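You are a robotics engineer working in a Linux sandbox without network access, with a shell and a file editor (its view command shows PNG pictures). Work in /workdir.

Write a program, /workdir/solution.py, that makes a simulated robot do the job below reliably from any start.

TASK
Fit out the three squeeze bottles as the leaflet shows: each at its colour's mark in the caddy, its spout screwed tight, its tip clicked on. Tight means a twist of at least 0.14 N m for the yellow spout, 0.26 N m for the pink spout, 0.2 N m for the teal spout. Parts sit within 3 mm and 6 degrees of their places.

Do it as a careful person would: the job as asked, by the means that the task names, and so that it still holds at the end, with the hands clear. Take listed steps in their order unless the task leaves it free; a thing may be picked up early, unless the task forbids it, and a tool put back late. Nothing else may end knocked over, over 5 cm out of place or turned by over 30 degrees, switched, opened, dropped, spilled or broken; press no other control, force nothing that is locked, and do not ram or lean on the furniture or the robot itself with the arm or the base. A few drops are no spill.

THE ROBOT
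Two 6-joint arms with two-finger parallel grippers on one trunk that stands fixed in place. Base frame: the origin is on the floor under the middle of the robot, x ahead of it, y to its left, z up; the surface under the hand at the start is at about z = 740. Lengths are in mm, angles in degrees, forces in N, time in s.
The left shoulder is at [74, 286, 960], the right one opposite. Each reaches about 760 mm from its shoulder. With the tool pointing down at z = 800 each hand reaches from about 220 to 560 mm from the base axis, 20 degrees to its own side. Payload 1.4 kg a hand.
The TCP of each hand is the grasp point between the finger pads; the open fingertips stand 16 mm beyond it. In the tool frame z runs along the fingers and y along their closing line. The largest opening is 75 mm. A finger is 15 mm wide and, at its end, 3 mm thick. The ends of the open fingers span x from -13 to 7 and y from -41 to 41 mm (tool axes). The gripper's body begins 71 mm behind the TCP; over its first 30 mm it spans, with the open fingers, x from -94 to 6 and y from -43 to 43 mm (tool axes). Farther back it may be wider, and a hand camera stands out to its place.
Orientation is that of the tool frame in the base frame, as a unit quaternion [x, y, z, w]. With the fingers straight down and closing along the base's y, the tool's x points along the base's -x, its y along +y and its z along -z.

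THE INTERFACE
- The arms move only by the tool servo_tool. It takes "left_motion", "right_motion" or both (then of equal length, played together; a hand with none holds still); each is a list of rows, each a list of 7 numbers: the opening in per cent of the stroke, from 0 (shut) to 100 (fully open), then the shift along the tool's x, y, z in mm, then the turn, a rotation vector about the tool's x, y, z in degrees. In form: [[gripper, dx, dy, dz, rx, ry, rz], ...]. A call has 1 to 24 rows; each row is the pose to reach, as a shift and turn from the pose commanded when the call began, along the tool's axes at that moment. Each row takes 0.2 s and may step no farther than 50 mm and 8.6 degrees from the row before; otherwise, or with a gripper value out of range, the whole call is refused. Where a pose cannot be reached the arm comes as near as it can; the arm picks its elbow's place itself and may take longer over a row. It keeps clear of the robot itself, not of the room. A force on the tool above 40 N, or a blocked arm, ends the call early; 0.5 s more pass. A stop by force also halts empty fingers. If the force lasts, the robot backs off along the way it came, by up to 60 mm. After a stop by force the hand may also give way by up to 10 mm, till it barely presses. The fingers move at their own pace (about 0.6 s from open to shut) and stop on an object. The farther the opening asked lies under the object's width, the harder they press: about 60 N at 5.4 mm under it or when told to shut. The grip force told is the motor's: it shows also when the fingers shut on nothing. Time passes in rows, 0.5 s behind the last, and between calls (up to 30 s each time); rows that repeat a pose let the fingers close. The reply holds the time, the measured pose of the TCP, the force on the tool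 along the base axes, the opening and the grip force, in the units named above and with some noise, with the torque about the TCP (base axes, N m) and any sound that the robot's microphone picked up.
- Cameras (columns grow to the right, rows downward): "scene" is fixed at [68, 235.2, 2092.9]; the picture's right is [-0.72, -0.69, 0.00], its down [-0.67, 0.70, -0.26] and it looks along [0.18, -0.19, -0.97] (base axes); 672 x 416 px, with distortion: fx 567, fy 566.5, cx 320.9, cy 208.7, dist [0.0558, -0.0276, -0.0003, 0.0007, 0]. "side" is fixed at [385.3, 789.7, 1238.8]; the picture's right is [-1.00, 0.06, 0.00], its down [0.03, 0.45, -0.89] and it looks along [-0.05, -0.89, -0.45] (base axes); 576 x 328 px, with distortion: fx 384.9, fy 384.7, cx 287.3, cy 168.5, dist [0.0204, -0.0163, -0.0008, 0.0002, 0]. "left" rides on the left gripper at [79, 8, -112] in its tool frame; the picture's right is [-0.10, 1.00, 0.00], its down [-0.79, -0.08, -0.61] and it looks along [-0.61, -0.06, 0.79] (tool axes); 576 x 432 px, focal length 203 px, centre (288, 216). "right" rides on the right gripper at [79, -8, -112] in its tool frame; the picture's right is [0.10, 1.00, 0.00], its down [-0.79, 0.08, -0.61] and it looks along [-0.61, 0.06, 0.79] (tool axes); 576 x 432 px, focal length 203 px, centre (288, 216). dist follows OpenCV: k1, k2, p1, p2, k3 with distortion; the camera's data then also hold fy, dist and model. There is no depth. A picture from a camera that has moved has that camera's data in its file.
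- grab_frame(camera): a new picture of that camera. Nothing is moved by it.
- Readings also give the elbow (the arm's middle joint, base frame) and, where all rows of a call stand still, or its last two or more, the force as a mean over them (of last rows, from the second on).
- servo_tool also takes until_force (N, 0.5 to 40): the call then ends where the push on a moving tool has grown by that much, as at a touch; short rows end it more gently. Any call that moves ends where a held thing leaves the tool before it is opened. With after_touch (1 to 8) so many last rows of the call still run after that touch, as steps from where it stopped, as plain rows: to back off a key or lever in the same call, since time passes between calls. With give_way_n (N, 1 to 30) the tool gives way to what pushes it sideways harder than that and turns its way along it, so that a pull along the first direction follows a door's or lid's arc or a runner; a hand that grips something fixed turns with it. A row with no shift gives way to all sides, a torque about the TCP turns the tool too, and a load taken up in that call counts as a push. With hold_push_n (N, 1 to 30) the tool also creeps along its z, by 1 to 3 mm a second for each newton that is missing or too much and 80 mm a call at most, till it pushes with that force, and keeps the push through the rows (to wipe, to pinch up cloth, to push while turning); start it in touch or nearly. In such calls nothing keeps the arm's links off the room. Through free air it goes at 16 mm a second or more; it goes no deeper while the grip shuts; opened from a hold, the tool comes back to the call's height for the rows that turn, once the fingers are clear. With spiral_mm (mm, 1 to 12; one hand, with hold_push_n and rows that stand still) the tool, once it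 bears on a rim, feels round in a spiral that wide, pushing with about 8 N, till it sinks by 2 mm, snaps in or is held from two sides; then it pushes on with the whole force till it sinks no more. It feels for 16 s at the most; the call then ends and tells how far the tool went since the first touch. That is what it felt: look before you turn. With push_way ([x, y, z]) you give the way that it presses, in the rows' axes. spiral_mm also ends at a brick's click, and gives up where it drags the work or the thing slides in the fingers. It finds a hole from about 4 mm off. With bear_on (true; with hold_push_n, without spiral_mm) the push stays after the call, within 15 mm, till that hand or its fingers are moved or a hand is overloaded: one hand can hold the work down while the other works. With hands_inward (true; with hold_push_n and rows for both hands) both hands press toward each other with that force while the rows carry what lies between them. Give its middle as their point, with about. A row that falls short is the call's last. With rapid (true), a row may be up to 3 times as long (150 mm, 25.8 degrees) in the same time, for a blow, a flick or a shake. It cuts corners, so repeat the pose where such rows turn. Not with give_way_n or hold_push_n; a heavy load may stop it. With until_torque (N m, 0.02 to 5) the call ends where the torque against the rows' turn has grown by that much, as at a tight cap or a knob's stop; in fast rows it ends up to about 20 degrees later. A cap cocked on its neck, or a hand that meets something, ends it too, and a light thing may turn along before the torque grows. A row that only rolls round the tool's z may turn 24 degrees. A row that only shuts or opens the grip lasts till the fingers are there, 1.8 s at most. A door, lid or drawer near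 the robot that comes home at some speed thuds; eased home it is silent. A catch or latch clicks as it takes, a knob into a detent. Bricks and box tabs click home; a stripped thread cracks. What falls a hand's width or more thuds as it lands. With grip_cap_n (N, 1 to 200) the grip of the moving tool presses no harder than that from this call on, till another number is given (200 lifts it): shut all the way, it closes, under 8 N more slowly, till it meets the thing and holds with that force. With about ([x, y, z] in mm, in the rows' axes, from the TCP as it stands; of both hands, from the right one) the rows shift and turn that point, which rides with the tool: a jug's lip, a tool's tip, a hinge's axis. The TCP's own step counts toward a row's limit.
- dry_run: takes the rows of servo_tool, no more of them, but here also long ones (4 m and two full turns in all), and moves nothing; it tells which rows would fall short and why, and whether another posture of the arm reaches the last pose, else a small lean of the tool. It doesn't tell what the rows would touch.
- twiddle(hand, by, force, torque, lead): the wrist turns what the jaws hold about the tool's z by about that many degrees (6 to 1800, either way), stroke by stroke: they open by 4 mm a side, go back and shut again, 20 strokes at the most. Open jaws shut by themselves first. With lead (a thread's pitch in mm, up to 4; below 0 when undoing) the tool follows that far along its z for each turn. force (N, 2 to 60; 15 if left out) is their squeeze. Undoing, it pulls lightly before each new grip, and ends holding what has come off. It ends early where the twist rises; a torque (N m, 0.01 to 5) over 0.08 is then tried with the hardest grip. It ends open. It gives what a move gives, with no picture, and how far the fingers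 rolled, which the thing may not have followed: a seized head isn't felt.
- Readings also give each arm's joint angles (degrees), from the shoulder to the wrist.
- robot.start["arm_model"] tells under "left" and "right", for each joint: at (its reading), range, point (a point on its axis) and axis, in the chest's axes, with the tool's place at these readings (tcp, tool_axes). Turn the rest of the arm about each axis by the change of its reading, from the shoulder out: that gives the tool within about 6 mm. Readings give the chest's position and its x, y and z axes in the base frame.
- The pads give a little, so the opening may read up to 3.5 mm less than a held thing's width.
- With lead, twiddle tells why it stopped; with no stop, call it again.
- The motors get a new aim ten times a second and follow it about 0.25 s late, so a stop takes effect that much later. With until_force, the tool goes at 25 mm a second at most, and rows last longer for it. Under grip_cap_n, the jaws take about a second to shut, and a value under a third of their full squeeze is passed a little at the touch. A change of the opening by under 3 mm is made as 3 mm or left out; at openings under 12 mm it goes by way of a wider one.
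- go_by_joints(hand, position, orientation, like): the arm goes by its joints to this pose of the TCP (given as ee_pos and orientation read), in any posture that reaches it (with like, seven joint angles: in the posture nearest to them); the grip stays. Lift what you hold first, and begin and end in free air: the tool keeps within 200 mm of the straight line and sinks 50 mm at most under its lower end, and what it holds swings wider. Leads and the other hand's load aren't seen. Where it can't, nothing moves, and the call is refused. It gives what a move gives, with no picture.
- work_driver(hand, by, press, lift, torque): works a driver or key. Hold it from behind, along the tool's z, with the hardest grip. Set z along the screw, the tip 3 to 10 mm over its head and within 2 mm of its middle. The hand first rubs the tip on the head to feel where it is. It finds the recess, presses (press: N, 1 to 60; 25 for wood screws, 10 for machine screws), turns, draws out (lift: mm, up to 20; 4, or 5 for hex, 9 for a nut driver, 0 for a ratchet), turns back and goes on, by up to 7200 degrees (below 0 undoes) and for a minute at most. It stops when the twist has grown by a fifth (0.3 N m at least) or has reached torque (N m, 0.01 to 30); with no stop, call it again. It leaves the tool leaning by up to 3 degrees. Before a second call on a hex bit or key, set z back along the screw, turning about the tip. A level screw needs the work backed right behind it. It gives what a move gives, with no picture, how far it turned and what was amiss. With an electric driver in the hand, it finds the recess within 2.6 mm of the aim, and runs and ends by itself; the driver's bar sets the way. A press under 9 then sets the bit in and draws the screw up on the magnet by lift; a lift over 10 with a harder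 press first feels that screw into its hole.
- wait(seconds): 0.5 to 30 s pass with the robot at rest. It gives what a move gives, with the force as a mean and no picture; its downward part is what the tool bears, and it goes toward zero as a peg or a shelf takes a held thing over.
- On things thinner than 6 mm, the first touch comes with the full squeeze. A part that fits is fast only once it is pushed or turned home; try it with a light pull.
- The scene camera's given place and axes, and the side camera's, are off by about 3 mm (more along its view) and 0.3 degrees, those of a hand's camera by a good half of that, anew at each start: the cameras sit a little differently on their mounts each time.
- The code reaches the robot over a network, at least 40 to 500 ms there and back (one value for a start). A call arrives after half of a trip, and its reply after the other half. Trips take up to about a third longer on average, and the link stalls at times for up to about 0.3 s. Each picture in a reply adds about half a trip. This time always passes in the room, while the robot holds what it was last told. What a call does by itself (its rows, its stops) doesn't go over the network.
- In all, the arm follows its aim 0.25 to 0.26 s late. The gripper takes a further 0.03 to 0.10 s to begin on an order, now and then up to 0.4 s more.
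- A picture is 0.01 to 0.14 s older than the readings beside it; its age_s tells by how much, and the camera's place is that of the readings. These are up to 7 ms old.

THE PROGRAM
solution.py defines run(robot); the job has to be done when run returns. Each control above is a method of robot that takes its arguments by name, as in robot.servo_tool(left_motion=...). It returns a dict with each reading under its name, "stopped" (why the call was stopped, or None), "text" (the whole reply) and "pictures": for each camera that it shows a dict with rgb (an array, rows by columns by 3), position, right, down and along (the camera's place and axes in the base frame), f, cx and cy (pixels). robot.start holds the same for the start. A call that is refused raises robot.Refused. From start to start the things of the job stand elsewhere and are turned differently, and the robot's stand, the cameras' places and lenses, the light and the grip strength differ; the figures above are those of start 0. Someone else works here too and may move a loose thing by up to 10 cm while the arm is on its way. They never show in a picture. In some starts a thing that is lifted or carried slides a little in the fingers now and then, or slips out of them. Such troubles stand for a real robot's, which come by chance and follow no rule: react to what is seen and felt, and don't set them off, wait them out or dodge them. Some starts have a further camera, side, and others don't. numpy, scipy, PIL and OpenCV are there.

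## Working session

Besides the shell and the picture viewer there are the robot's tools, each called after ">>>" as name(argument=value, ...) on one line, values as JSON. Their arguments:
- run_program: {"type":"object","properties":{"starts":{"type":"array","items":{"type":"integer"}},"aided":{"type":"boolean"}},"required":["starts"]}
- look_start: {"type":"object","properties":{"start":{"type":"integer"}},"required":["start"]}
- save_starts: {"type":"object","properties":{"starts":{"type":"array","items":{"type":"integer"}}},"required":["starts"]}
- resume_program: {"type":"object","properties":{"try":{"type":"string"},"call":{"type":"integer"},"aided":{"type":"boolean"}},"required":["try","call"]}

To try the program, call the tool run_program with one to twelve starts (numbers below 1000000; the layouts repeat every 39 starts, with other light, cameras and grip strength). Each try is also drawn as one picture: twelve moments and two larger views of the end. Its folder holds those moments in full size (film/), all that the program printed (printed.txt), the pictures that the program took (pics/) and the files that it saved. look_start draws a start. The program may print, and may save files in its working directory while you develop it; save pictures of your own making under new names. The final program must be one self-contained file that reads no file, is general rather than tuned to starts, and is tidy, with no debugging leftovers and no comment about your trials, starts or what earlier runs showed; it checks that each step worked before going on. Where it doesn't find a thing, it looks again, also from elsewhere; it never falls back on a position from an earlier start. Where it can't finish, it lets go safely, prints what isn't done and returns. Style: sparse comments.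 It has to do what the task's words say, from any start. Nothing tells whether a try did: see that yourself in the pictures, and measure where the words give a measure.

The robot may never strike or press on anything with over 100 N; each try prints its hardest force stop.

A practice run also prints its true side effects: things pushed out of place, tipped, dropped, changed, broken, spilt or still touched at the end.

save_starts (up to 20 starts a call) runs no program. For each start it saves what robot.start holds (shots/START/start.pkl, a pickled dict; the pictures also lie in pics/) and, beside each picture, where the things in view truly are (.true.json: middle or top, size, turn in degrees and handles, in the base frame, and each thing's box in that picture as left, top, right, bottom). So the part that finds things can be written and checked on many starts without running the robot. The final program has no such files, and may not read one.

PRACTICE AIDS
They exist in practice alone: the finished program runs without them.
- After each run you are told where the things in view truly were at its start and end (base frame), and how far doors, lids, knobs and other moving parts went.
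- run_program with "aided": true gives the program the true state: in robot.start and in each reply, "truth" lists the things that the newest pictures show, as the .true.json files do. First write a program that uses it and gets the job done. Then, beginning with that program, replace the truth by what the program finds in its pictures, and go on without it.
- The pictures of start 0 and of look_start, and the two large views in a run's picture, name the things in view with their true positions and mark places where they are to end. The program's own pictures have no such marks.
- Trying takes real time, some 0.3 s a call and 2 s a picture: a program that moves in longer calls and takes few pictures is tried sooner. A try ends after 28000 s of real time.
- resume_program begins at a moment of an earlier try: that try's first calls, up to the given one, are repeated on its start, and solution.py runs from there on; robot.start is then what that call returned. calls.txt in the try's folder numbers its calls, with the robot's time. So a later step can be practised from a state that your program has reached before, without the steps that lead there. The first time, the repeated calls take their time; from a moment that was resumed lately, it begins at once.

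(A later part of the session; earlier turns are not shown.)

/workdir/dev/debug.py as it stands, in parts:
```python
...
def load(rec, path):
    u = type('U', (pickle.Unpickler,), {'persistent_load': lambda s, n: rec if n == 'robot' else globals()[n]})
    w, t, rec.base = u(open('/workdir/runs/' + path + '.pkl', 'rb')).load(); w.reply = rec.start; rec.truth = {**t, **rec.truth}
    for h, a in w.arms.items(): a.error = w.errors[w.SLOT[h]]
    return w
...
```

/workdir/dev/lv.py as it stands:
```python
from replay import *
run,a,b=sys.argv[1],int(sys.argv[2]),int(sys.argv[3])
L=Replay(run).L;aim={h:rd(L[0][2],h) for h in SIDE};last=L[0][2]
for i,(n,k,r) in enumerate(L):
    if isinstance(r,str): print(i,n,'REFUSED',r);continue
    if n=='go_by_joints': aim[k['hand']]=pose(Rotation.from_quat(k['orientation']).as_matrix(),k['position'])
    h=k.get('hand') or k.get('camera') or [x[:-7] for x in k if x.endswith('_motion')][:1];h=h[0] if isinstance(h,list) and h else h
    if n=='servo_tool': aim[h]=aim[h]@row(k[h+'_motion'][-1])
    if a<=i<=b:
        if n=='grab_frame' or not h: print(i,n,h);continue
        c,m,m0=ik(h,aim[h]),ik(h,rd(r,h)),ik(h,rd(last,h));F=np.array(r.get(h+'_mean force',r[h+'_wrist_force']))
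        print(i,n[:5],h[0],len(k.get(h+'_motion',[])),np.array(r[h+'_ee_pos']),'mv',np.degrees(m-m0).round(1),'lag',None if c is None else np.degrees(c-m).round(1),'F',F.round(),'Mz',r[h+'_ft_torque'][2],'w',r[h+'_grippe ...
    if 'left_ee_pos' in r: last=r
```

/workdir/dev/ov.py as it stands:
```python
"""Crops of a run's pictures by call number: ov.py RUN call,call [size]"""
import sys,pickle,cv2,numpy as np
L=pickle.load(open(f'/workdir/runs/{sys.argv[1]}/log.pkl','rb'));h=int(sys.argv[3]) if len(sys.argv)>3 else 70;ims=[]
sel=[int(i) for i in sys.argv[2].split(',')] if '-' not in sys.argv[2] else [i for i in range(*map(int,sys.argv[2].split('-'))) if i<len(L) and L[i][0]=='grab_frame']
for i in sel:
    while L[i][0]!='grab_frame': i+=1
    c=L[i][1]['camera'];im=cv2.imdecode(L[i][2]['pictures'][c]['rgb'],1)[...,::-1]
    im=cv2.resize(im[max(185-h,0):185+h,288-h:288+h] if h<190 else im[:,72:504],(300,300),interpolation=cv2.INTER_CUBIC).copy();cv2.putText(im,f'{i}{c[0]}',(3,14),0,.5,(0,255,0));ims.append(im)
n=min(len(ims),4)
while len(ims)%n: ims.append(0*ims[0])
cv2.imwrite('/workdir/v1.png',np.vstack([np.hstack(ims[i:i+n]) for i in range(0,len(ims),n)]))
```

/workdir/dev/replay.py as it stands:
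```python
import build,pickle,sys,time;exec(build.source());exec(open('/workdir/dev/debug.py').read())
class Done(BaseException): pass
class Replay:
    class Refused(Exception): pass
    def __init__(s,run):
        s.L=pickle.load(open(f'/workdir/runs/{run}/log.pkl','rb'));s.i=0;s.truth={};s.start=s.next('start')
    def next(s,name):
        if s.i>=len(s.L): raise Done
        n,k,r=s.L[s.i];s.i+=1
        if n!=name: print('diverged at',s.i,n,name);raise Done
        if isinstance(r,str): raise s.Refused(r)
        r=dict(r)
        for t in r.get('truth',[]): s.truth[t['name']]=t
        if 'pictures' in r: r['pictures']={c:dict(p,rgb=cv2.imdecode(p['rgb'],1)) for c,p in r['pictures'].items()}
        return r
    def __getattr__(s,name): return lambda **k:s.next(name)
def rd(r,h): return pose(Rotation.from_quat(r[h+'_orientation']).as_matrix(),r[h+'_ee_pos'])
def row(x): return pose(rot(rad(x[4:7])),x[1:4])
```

```bash
cd /workdir/runs; cat > ../dev/n.sh <<'E'
#!/bin/bash
# n.sh RUN [from-pattern] [lines]
f=/workdir/runs/$1/notes.txt
grep -v "^   cand\|^station\|^  File\|^    \|^Trace" $f | sed 's/np.float64//g; s/np.int64//g; s/  */ /g' | if [ -n "$2" ]; then grep -m1 -A${3:-20} "$2"; else tail -n ${3:-12}; fi | cut -c1-${W:-170}
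E
chmod +x ../dev/n.sh; ../dev/n.sh 020_start0 "" 5; echo; ../dev/n.sh 020_start2 "" 9; echo; ../dev/n.sh 020_start16 "MOVE pink spout" 30; cd ../dev; python lv.py 020_start0 26 37 | cut -c1-250
```

```text
pink bottle: 0.83 [-0.1 0.9 0.1] t90/90 | yellow bottle: 0.59 [-0.7 0.5 0.5] t0/0 | teal bottle: 0.60 [-0.8 0.8 0.4] t0/0 | pink spout: 0.81 [-0.9 -0. -0.4] t90/90 | yell
blockers
caddy gripped 12.67 0.00
<run_path>.Trouble: the grip missed the caddy


held teal bottle 0.67 [0.6 1. ] [ 0.1 0. -0. ] [ 0. -0.2 -0. ]
down teal bottle 1.86 741.84 90.11
loose teal bottle 0.52 [1. 0.9] [-1.3 2.2 -0. ] 1.27
MOVE teal bottle last left -50 [0. 0. 4.] [400 428 765] l39 > [391 58 826] l-49 cost 2.57 call 150 true [411.0, 435.0, 762.0] y122 t90
loose teal bottle 0.58 [1. 0.7] [ 1.6 -0.3 0.1] 0.31
loose teal bottle 0.49 [1. 0.2] [-0.1 0.3 0.2] 0.35
e)
<run_path>.Trouble: the teal bottle is not where it was


MOVE pink spout last right -48 [0. 0. 8.5] [ 405 -197 771] l41 > [427 -9 868] l-48 cost 3.40 call 138 true [402.0, -202.0, 765.0] y-22 t90
loose pink spout 0.51 [1. 0.8] [ 3.3 1.1 -0.2] 1.55
loose pink spout 0.58 [1. 0.9] [-0.2 0.1 -0.1] 0.76
loose pink spout 0.50 [1. 0.8] [0.3 0.6 0.2] 0.77
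gripped pink spout 0.56 30.70 30.5
 shares 0.89 0.91
held pink spout 0.89 [0.6 0.7] [1.2 0.4 0.7] [-0.1 -3.4 -0.1]
 shares 0.58 0.77
held pink spout 0.77 [0.6 1. ] [ 2.1 -0.2 1. ] [ 0.1 25.2 0. ]
 shares 0.77 0.78
held pink spout 0.77 [0.6 1. ] [-0.4 -0. -0.2] [-0.1 -0.5 -0. ]
fitted pink bottle 0.49 [0.3 1. ] [-0.1 0.6 -0. ]
put pink spout 0 0.43 12.70 11.12 12.17 [8.3 0.6] [-0.8 0.1 1.7] true [438.0, -10.0, 887.0] y148 t19
 shares 0.81 0.83
held pink spout 0.81 [0.6 1. ] [0. 0.2 0. ] [0.1 0.4 0. ]
put pink spout 1 1.26 10.23 8.96 13.58 [7.2 3.9] [-0.4 0.2 0. ] true [436.0, -8.0, 887.0] y148 t19
 shares 0.81 0.90
held pink spout 0.90 [0.6 1. ] [-0.7 -0.1 -0.6] [ -0. -12.7 -0. ]
put pink spout 2 0.45 12.85 8.71 10.99 [5.1 1.5] [0.8 0.8 0.9] true [432.0, -8.0, 885.0] y145 t8
 shares 0.97 0.97
held pink spout 0.97 [0.6 1. ] [0.2 0.1 0.1] [0. 0.9 0. ]
fitted pink bottle 0.40 [0.2 1. ] [ 0.8 -0.8 0. ]
put pink spout 3 0.79 10.70 6.88 9.74 [4.6 0.6] [-1.5 -0.1 0.8] true [432.0, -9.0, 885.0] y143 t8
 shares 0.96 0.98
held pink spout 0.96 [0.6 1. ] [ 0. -0. -0.] [-0. 0.3 -0. ]
fitted pink bottle 0.65 [0.3 1. ] [ 0.6 -0.1 0. ]
put pink spout 4 0.70 10.08 7.53 10.16 [3.1 1.9] [0. 0.2 0.8] true [435.0, -10.0, 885.0] y144 t8
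 shares 0.95 0.96
held pink spout 0.95 [0.6 1. ] [ 0.1 -0. -0. ] [-0. 0.8 -0. ]
fitted pink bottle 0.61 [0.3 1. ] [-0.8 -0.1 0. ]
put pink spout 5 0.71 10.89 7.03 11.43 [ 2.9 -0.4] [-1. -2.4 0.8] true [431.0, -14.0, 885.0] y142 t9
26 grab_frame right
27 servo r 6 [397.  -69.  806.8] mv [-0.1  1.2  2.4 -4.  -0.1 -0. ] lag [-0.4  1.2  1.2 -0.9  0.1  0. ] F [-0.  0.  1.] Mz 0.03 w 38.0  
28 grab_frame right
29 servo r 3 [394.5 -71.  807.6] mv [ 0.  -0.1  0.1  0.6 -0.1  0.8] lag [-0.1  0.1 -0.2  0.4  0.   0.6] F [-1. -0.  0.] Mz -0.02 w 38.0  
30 servo r 7 [396.1 -69.5 801.1] mv [-0.   0.6  0.5 -1.6  0.1 -0.5] lag [-0.   2.1  1.6 -2.5 -0.1 -0.9] F [1. 1. 8.] Mz 0.08 w 38.0  
31 servo r 4 [395.9 -70.  801.6] mv [-0.1 -1.2  1.9 -1.9  0.2  0.7] lag [ 0.   1.4  1.7 -2.9 -0.2  0.6] F [3. 2. 9.] Mz -0.08 w 38.0  
32 servo r 4 [395.6 -70.1 801.8] mv [ 0.  -1.2  2.  -2.   0.1  0.3] lag [-0.1  1.4  2.  -3.5 -0.1  0.6] F [2. 2. 9.] Mz -0.03 w 38.0  
33 servo r 4 [396.  -70.1 801.9] mv [ 0.1 -1.5  2.5 -2.4 -0.8 -2.5] lag [-0.1  1.7  1.8 -3.  -0.6 -0.8] F [ 3.  1. 10.] Mz 0.06 w 38.0  
34 servo r 4 [394.7 -69.8 802.3] mv [ 0.1 -1.5  2.4 -2.4  0.2  0.5] lag [-0.2  1.6  2.2 -3.4 -0.2  1.1] F [ 2.  2. 10.] Mz -0.07 w 38.0  
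35 servo r 2 [393.6 -79.4 801.3] mv [-0.4 -0.3  0.7  0.4 -1.5  1.3] lag [ 0.2  2.   1.4 -3.9  1.2 -0.1] F [ 2. -1. 10.] Mz 0.01 w 0.0  
36 servo r 2 [395.3 -65.9 802.9] mv [ 0.5 -0.  -0.1 -1.8  2.4 -0.5] lag [-0.3  2.   1.6 -2.1 -1.2  0.4] F [ 2.  2. 10.] Mz 0.02 w 38.0  
37 servo r 9 [392.2 -70.2 836.6] mv [-0.4 -3.8 -1.8  5.9  0.2  0.4] lag [-0.3 -1.5 -1.3  0.6 -0.3  0.6] F [-0.  0. -2.] Mz -0.05 w 38.0  
```

```bash
cd /workdir/dev; python ov.py 020_start0 20,22,24,26,28 200; cp ../v1.png ../v2.png; python - <<'E'
import pickle
L=pickle.load(open('/workdir/runs/020_start0/log.pkl','rb'))
for i,(n,k,r) in enumerate(L):
    if n=='grab_frame' and i>15: print(i,round(r['time_s']),[(t['centre'],t['yaw']) for t in r['truth'] if 'caddy' in t['name']])
E
python lv.py 020_start16 146 166 | cut -c1-170; python ov.py 020_start16 148-200
```

```text
146 servo r 6 [ 402.2 -193.3  767.9] mv [ 1.4  2.8 -1.2 -1.7 -0.7 -3. ] lag [ 0.3  0.7 -0.5 -1.1 -0.6 -0.8] F [-2. -0.  1.] Mz 0.05 w 53.3  
147 servo r 4 [ 403.3 -194.1  769.5] mv [-0.6 -0.1  0.2 -0.4  1.   0.5] lag [-0.4 -0.  -0.5  0.4  1.   0.6] F [-1.  1. -0.] Mz -0.03 w 53.3  
148 servo r 2 [ 403.7 -193.6  770.2] mv [-0.1 -0.  -0.   0.   0.4  0.2] lag [-0.3 -0.  -0.4  0.4  0.6  0.4] F [-1.  1. -0.] Mz -0.05 w 30.7  
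149 servo r 7 [ 403.6 -193.5  796.6] mv [-0.  -5.1 -0.7  5.4  0.1  0. ] lag [ 0.  -1.  -1.3  1.1  0.  -0. ] F [-0.  0. -2.] Mz 0.01 w 30.7  
150 grab_frame right
151 servo r 24 [421.5  -7.6 923.9] mv [ 52.4  15.9 -42.5  42.9 -84.5  42.8] lag [ 0.2  1.6  0.4 -0.9 -1.2  0.7] F [-1.  1.  1.] Mz 0.01 w 30.7  
152 servo r 5 [419.8  -8.  893.9] mv [ 0.3  2.9  2.8 -5.1 -0.5 -0.3] lag [-0.1  1.2  0.2 -0.9 -0.7  1. ] F [-0.  0.  1.] Mz 0.0 w 30.7  
153 grab_frame right
154 servo r 6 [412.3  -3.  895.7] mv [-4.1 -7.3 -0.   3.6 21.7  7.1] lag [-0.5 -1.6 -0.4  0.6  0.9  0.8] F [ 1.  1. -1.] Mz -0.04 w 30.7  
155 servo r 4 [421.4 -10.  890.2] mv [-2.4  0.1 -0.1  0.1  2.8  4.7] lag [-0.4 -0.2 -0.3 -0.1  0.5  0.8] F [ 0.  0. -0.] Mz -0.01 w 30.7  
156 servo r 3 [422.3 -10.3 891.5] mv [ 0.1  0.  -0.  -0.  -0.7  0.3] lag [-0.2 -0.1 -0.3 -0.  -0.7  0.6] F [-0. -0. -0.] Mz -0.05 w 30.7  
157 servo r 3 [422.2 -11.  891.6] mv [ 0.  -0.   0.1 -0.1 -0.2 -0.7] lag [-0.1 -0.1 -0.5  0.1 -0.8 -0.5] F [-1. -1. -1.] Mz 0.03 w 30.7  
158 servo r 3 [422.7 -11.2 892.3] mv [ 0.   0.  -0.1  0.1 -0.3 -0. ] lag [-0.1 -0.2 -0.3 -0.1 -0.6  0.1] F [-1. -2. -0.] Mz -0.02 w 30.7  
159 grab_frame right
160 servo r 4 [423.  -11.1 882.5] mv [-0.   1.4 -0.  -0.6  0.  -0. ] lag [-0.1  1.  -0.4 -1.   0.   0.1] F [-2. -3.  0.] Mz 0.01 w 30.7  
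161 servo r 4 [422.9  -9.1 882.9] mv [ 0.2  0.1 -0.1  0.1 -0.1  1.4] lag [-0.2 -0.2 -0.2 -0.2  0.1  1. ] F [-1. -2. -0.] Mz -0.02 w 30.7  
162 servo r 4 [423.1  -9.6 883.3] mv [-0.  -0.1  0.  -0.5  0.1 -2.8] lag [-0.1 -0.1 -0.4 -0.7 -0.1 -0.5] F [-1. -1. -0.] Mz 0.01 w 30.7  
163 servo r 3 [423.4 -10.  883.5] mv [-0.   0.  -0.1 -0.  -0.1 -0.6] lag [-0.1 -0.2 -0.3 -0.1  0.1 -0.2] F [ 0. -0. -0.] Mz -0.02 w 30.7  
164 servo r 3 [423.7  -9.8 883.5] mv [-0.1 -0.   0.   0.   0.1  0.7] lag [-0.  -0.1 -0.4 -0.1 -0.1  0.6] F [-0. -1. -1.] Mz -0.03 w 30.7  
165 servo r 8 [429.4  -9.3 881.7] mv [-0.1  0.8  0.  -1.6 -1.6 -0.1] lag [-0.   1.7  1.  -0.5  1.6  0.2] F [-1. -1.  4.] Mz 0.02 w 30.7  
166 servo r 5 [430.4  -9.5 882.7] mv [-0.1 -0.1  0.  -0.2 -0.2 -0. ] lag [-0.  -0.1 -0.4  0.1  0.2  0.2] F [-0.  0.  1.] Mz 0.01 w 30.7  Traceback (most recent call last):
  File "<stdin>", line 4, in <module>
KeyError: 'time_s'
```

View /workdir/v1.png

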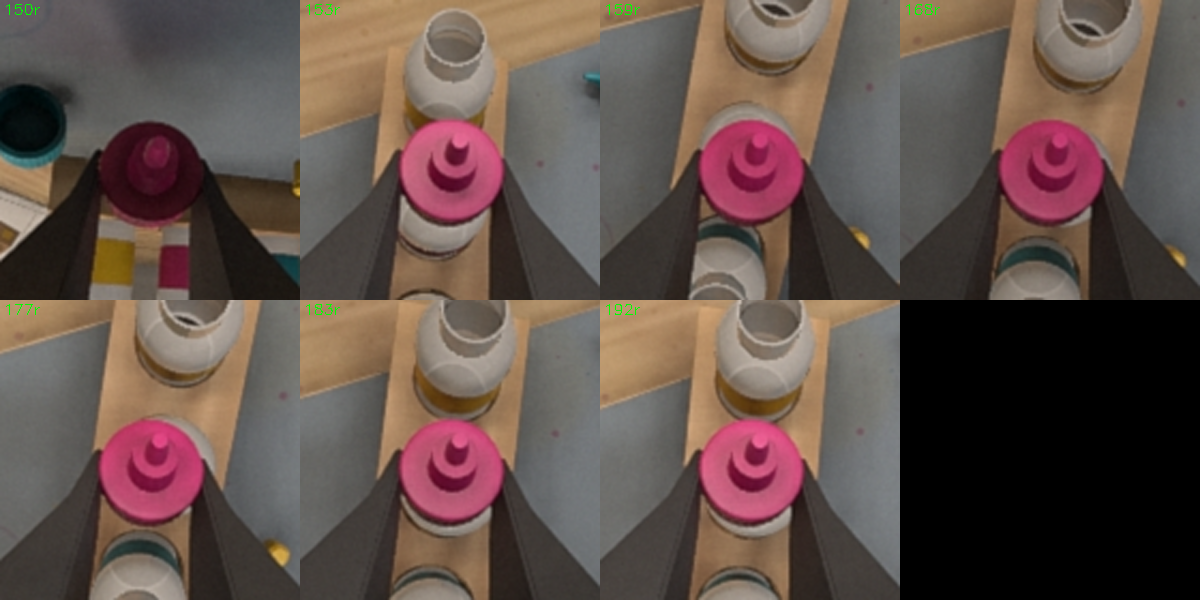

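```bash
cd /workdir; wc -l dev/src/*.py dev/*.py
```

```text
   194 dev/src/a_geometry.py
   148 dev/src/b_shapes.py
   244 dev/src/c_pictures.py
   260 dev/src/d_arm.py
   312 dev/src/e_world.py
   155 dev/src/f_parts.py
    43 dev/src/g_survey.py
   194 dev/src/h_plan.py
   164 dev/src/i_station.py
   206 dev/src/j_handle.py
   128 dev/src/k_fit.py
    52 dev/src/l_run.py
     6 dev/build.py
    92 dev/debug.py
    16 dev/e1.py
    33 dev/e2.py
    23 dev/e3.py
    41 dev/e4.py
    62 dev/e_common.py
     7 dev/ed.py
    70 dev/fake.py
    95 dev/i_handle_old.py
    95 dev/kin.py
    13 dev/lv.py
    11 dev/ov.py
    10 dev/pm.py
    18 dev/replay.py
    16 dev/t0.py
    11 dev/t1.py
    19 dev/t10.py
    24 dev/t11.py
    24 dev/t12.py
    13 dev/t13.py
    21 dev/t14.py
    28 dev/t15.py
    25 dev/t16.py
    27 dev/t17.py
    47 dev/t18.py
    10 dev/t19.py
    22 dev/t2.py
    21 dev/t20.py
    20 dev/t21.py
    10 dev/t22.py
    19 dev/t23.py
    29 dev/t24.py
    35 dev/t25.py
    33 dev/t26.py
    11 dev/t27.py
    12 dev/t28.py
    18 dev/t3.py
    32 dev/t4.py
     5 dev/t5.py
    34 dev/t6.py
    23 dev/t7.py
    17 dev/t8.py
    21 dev/t9.py
    69 dev/v0.py
    24 dev/x1.py
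    40 dev/x2.py
    16 dev/x3.py
    47 dev/x_base.py
  3515 total
```

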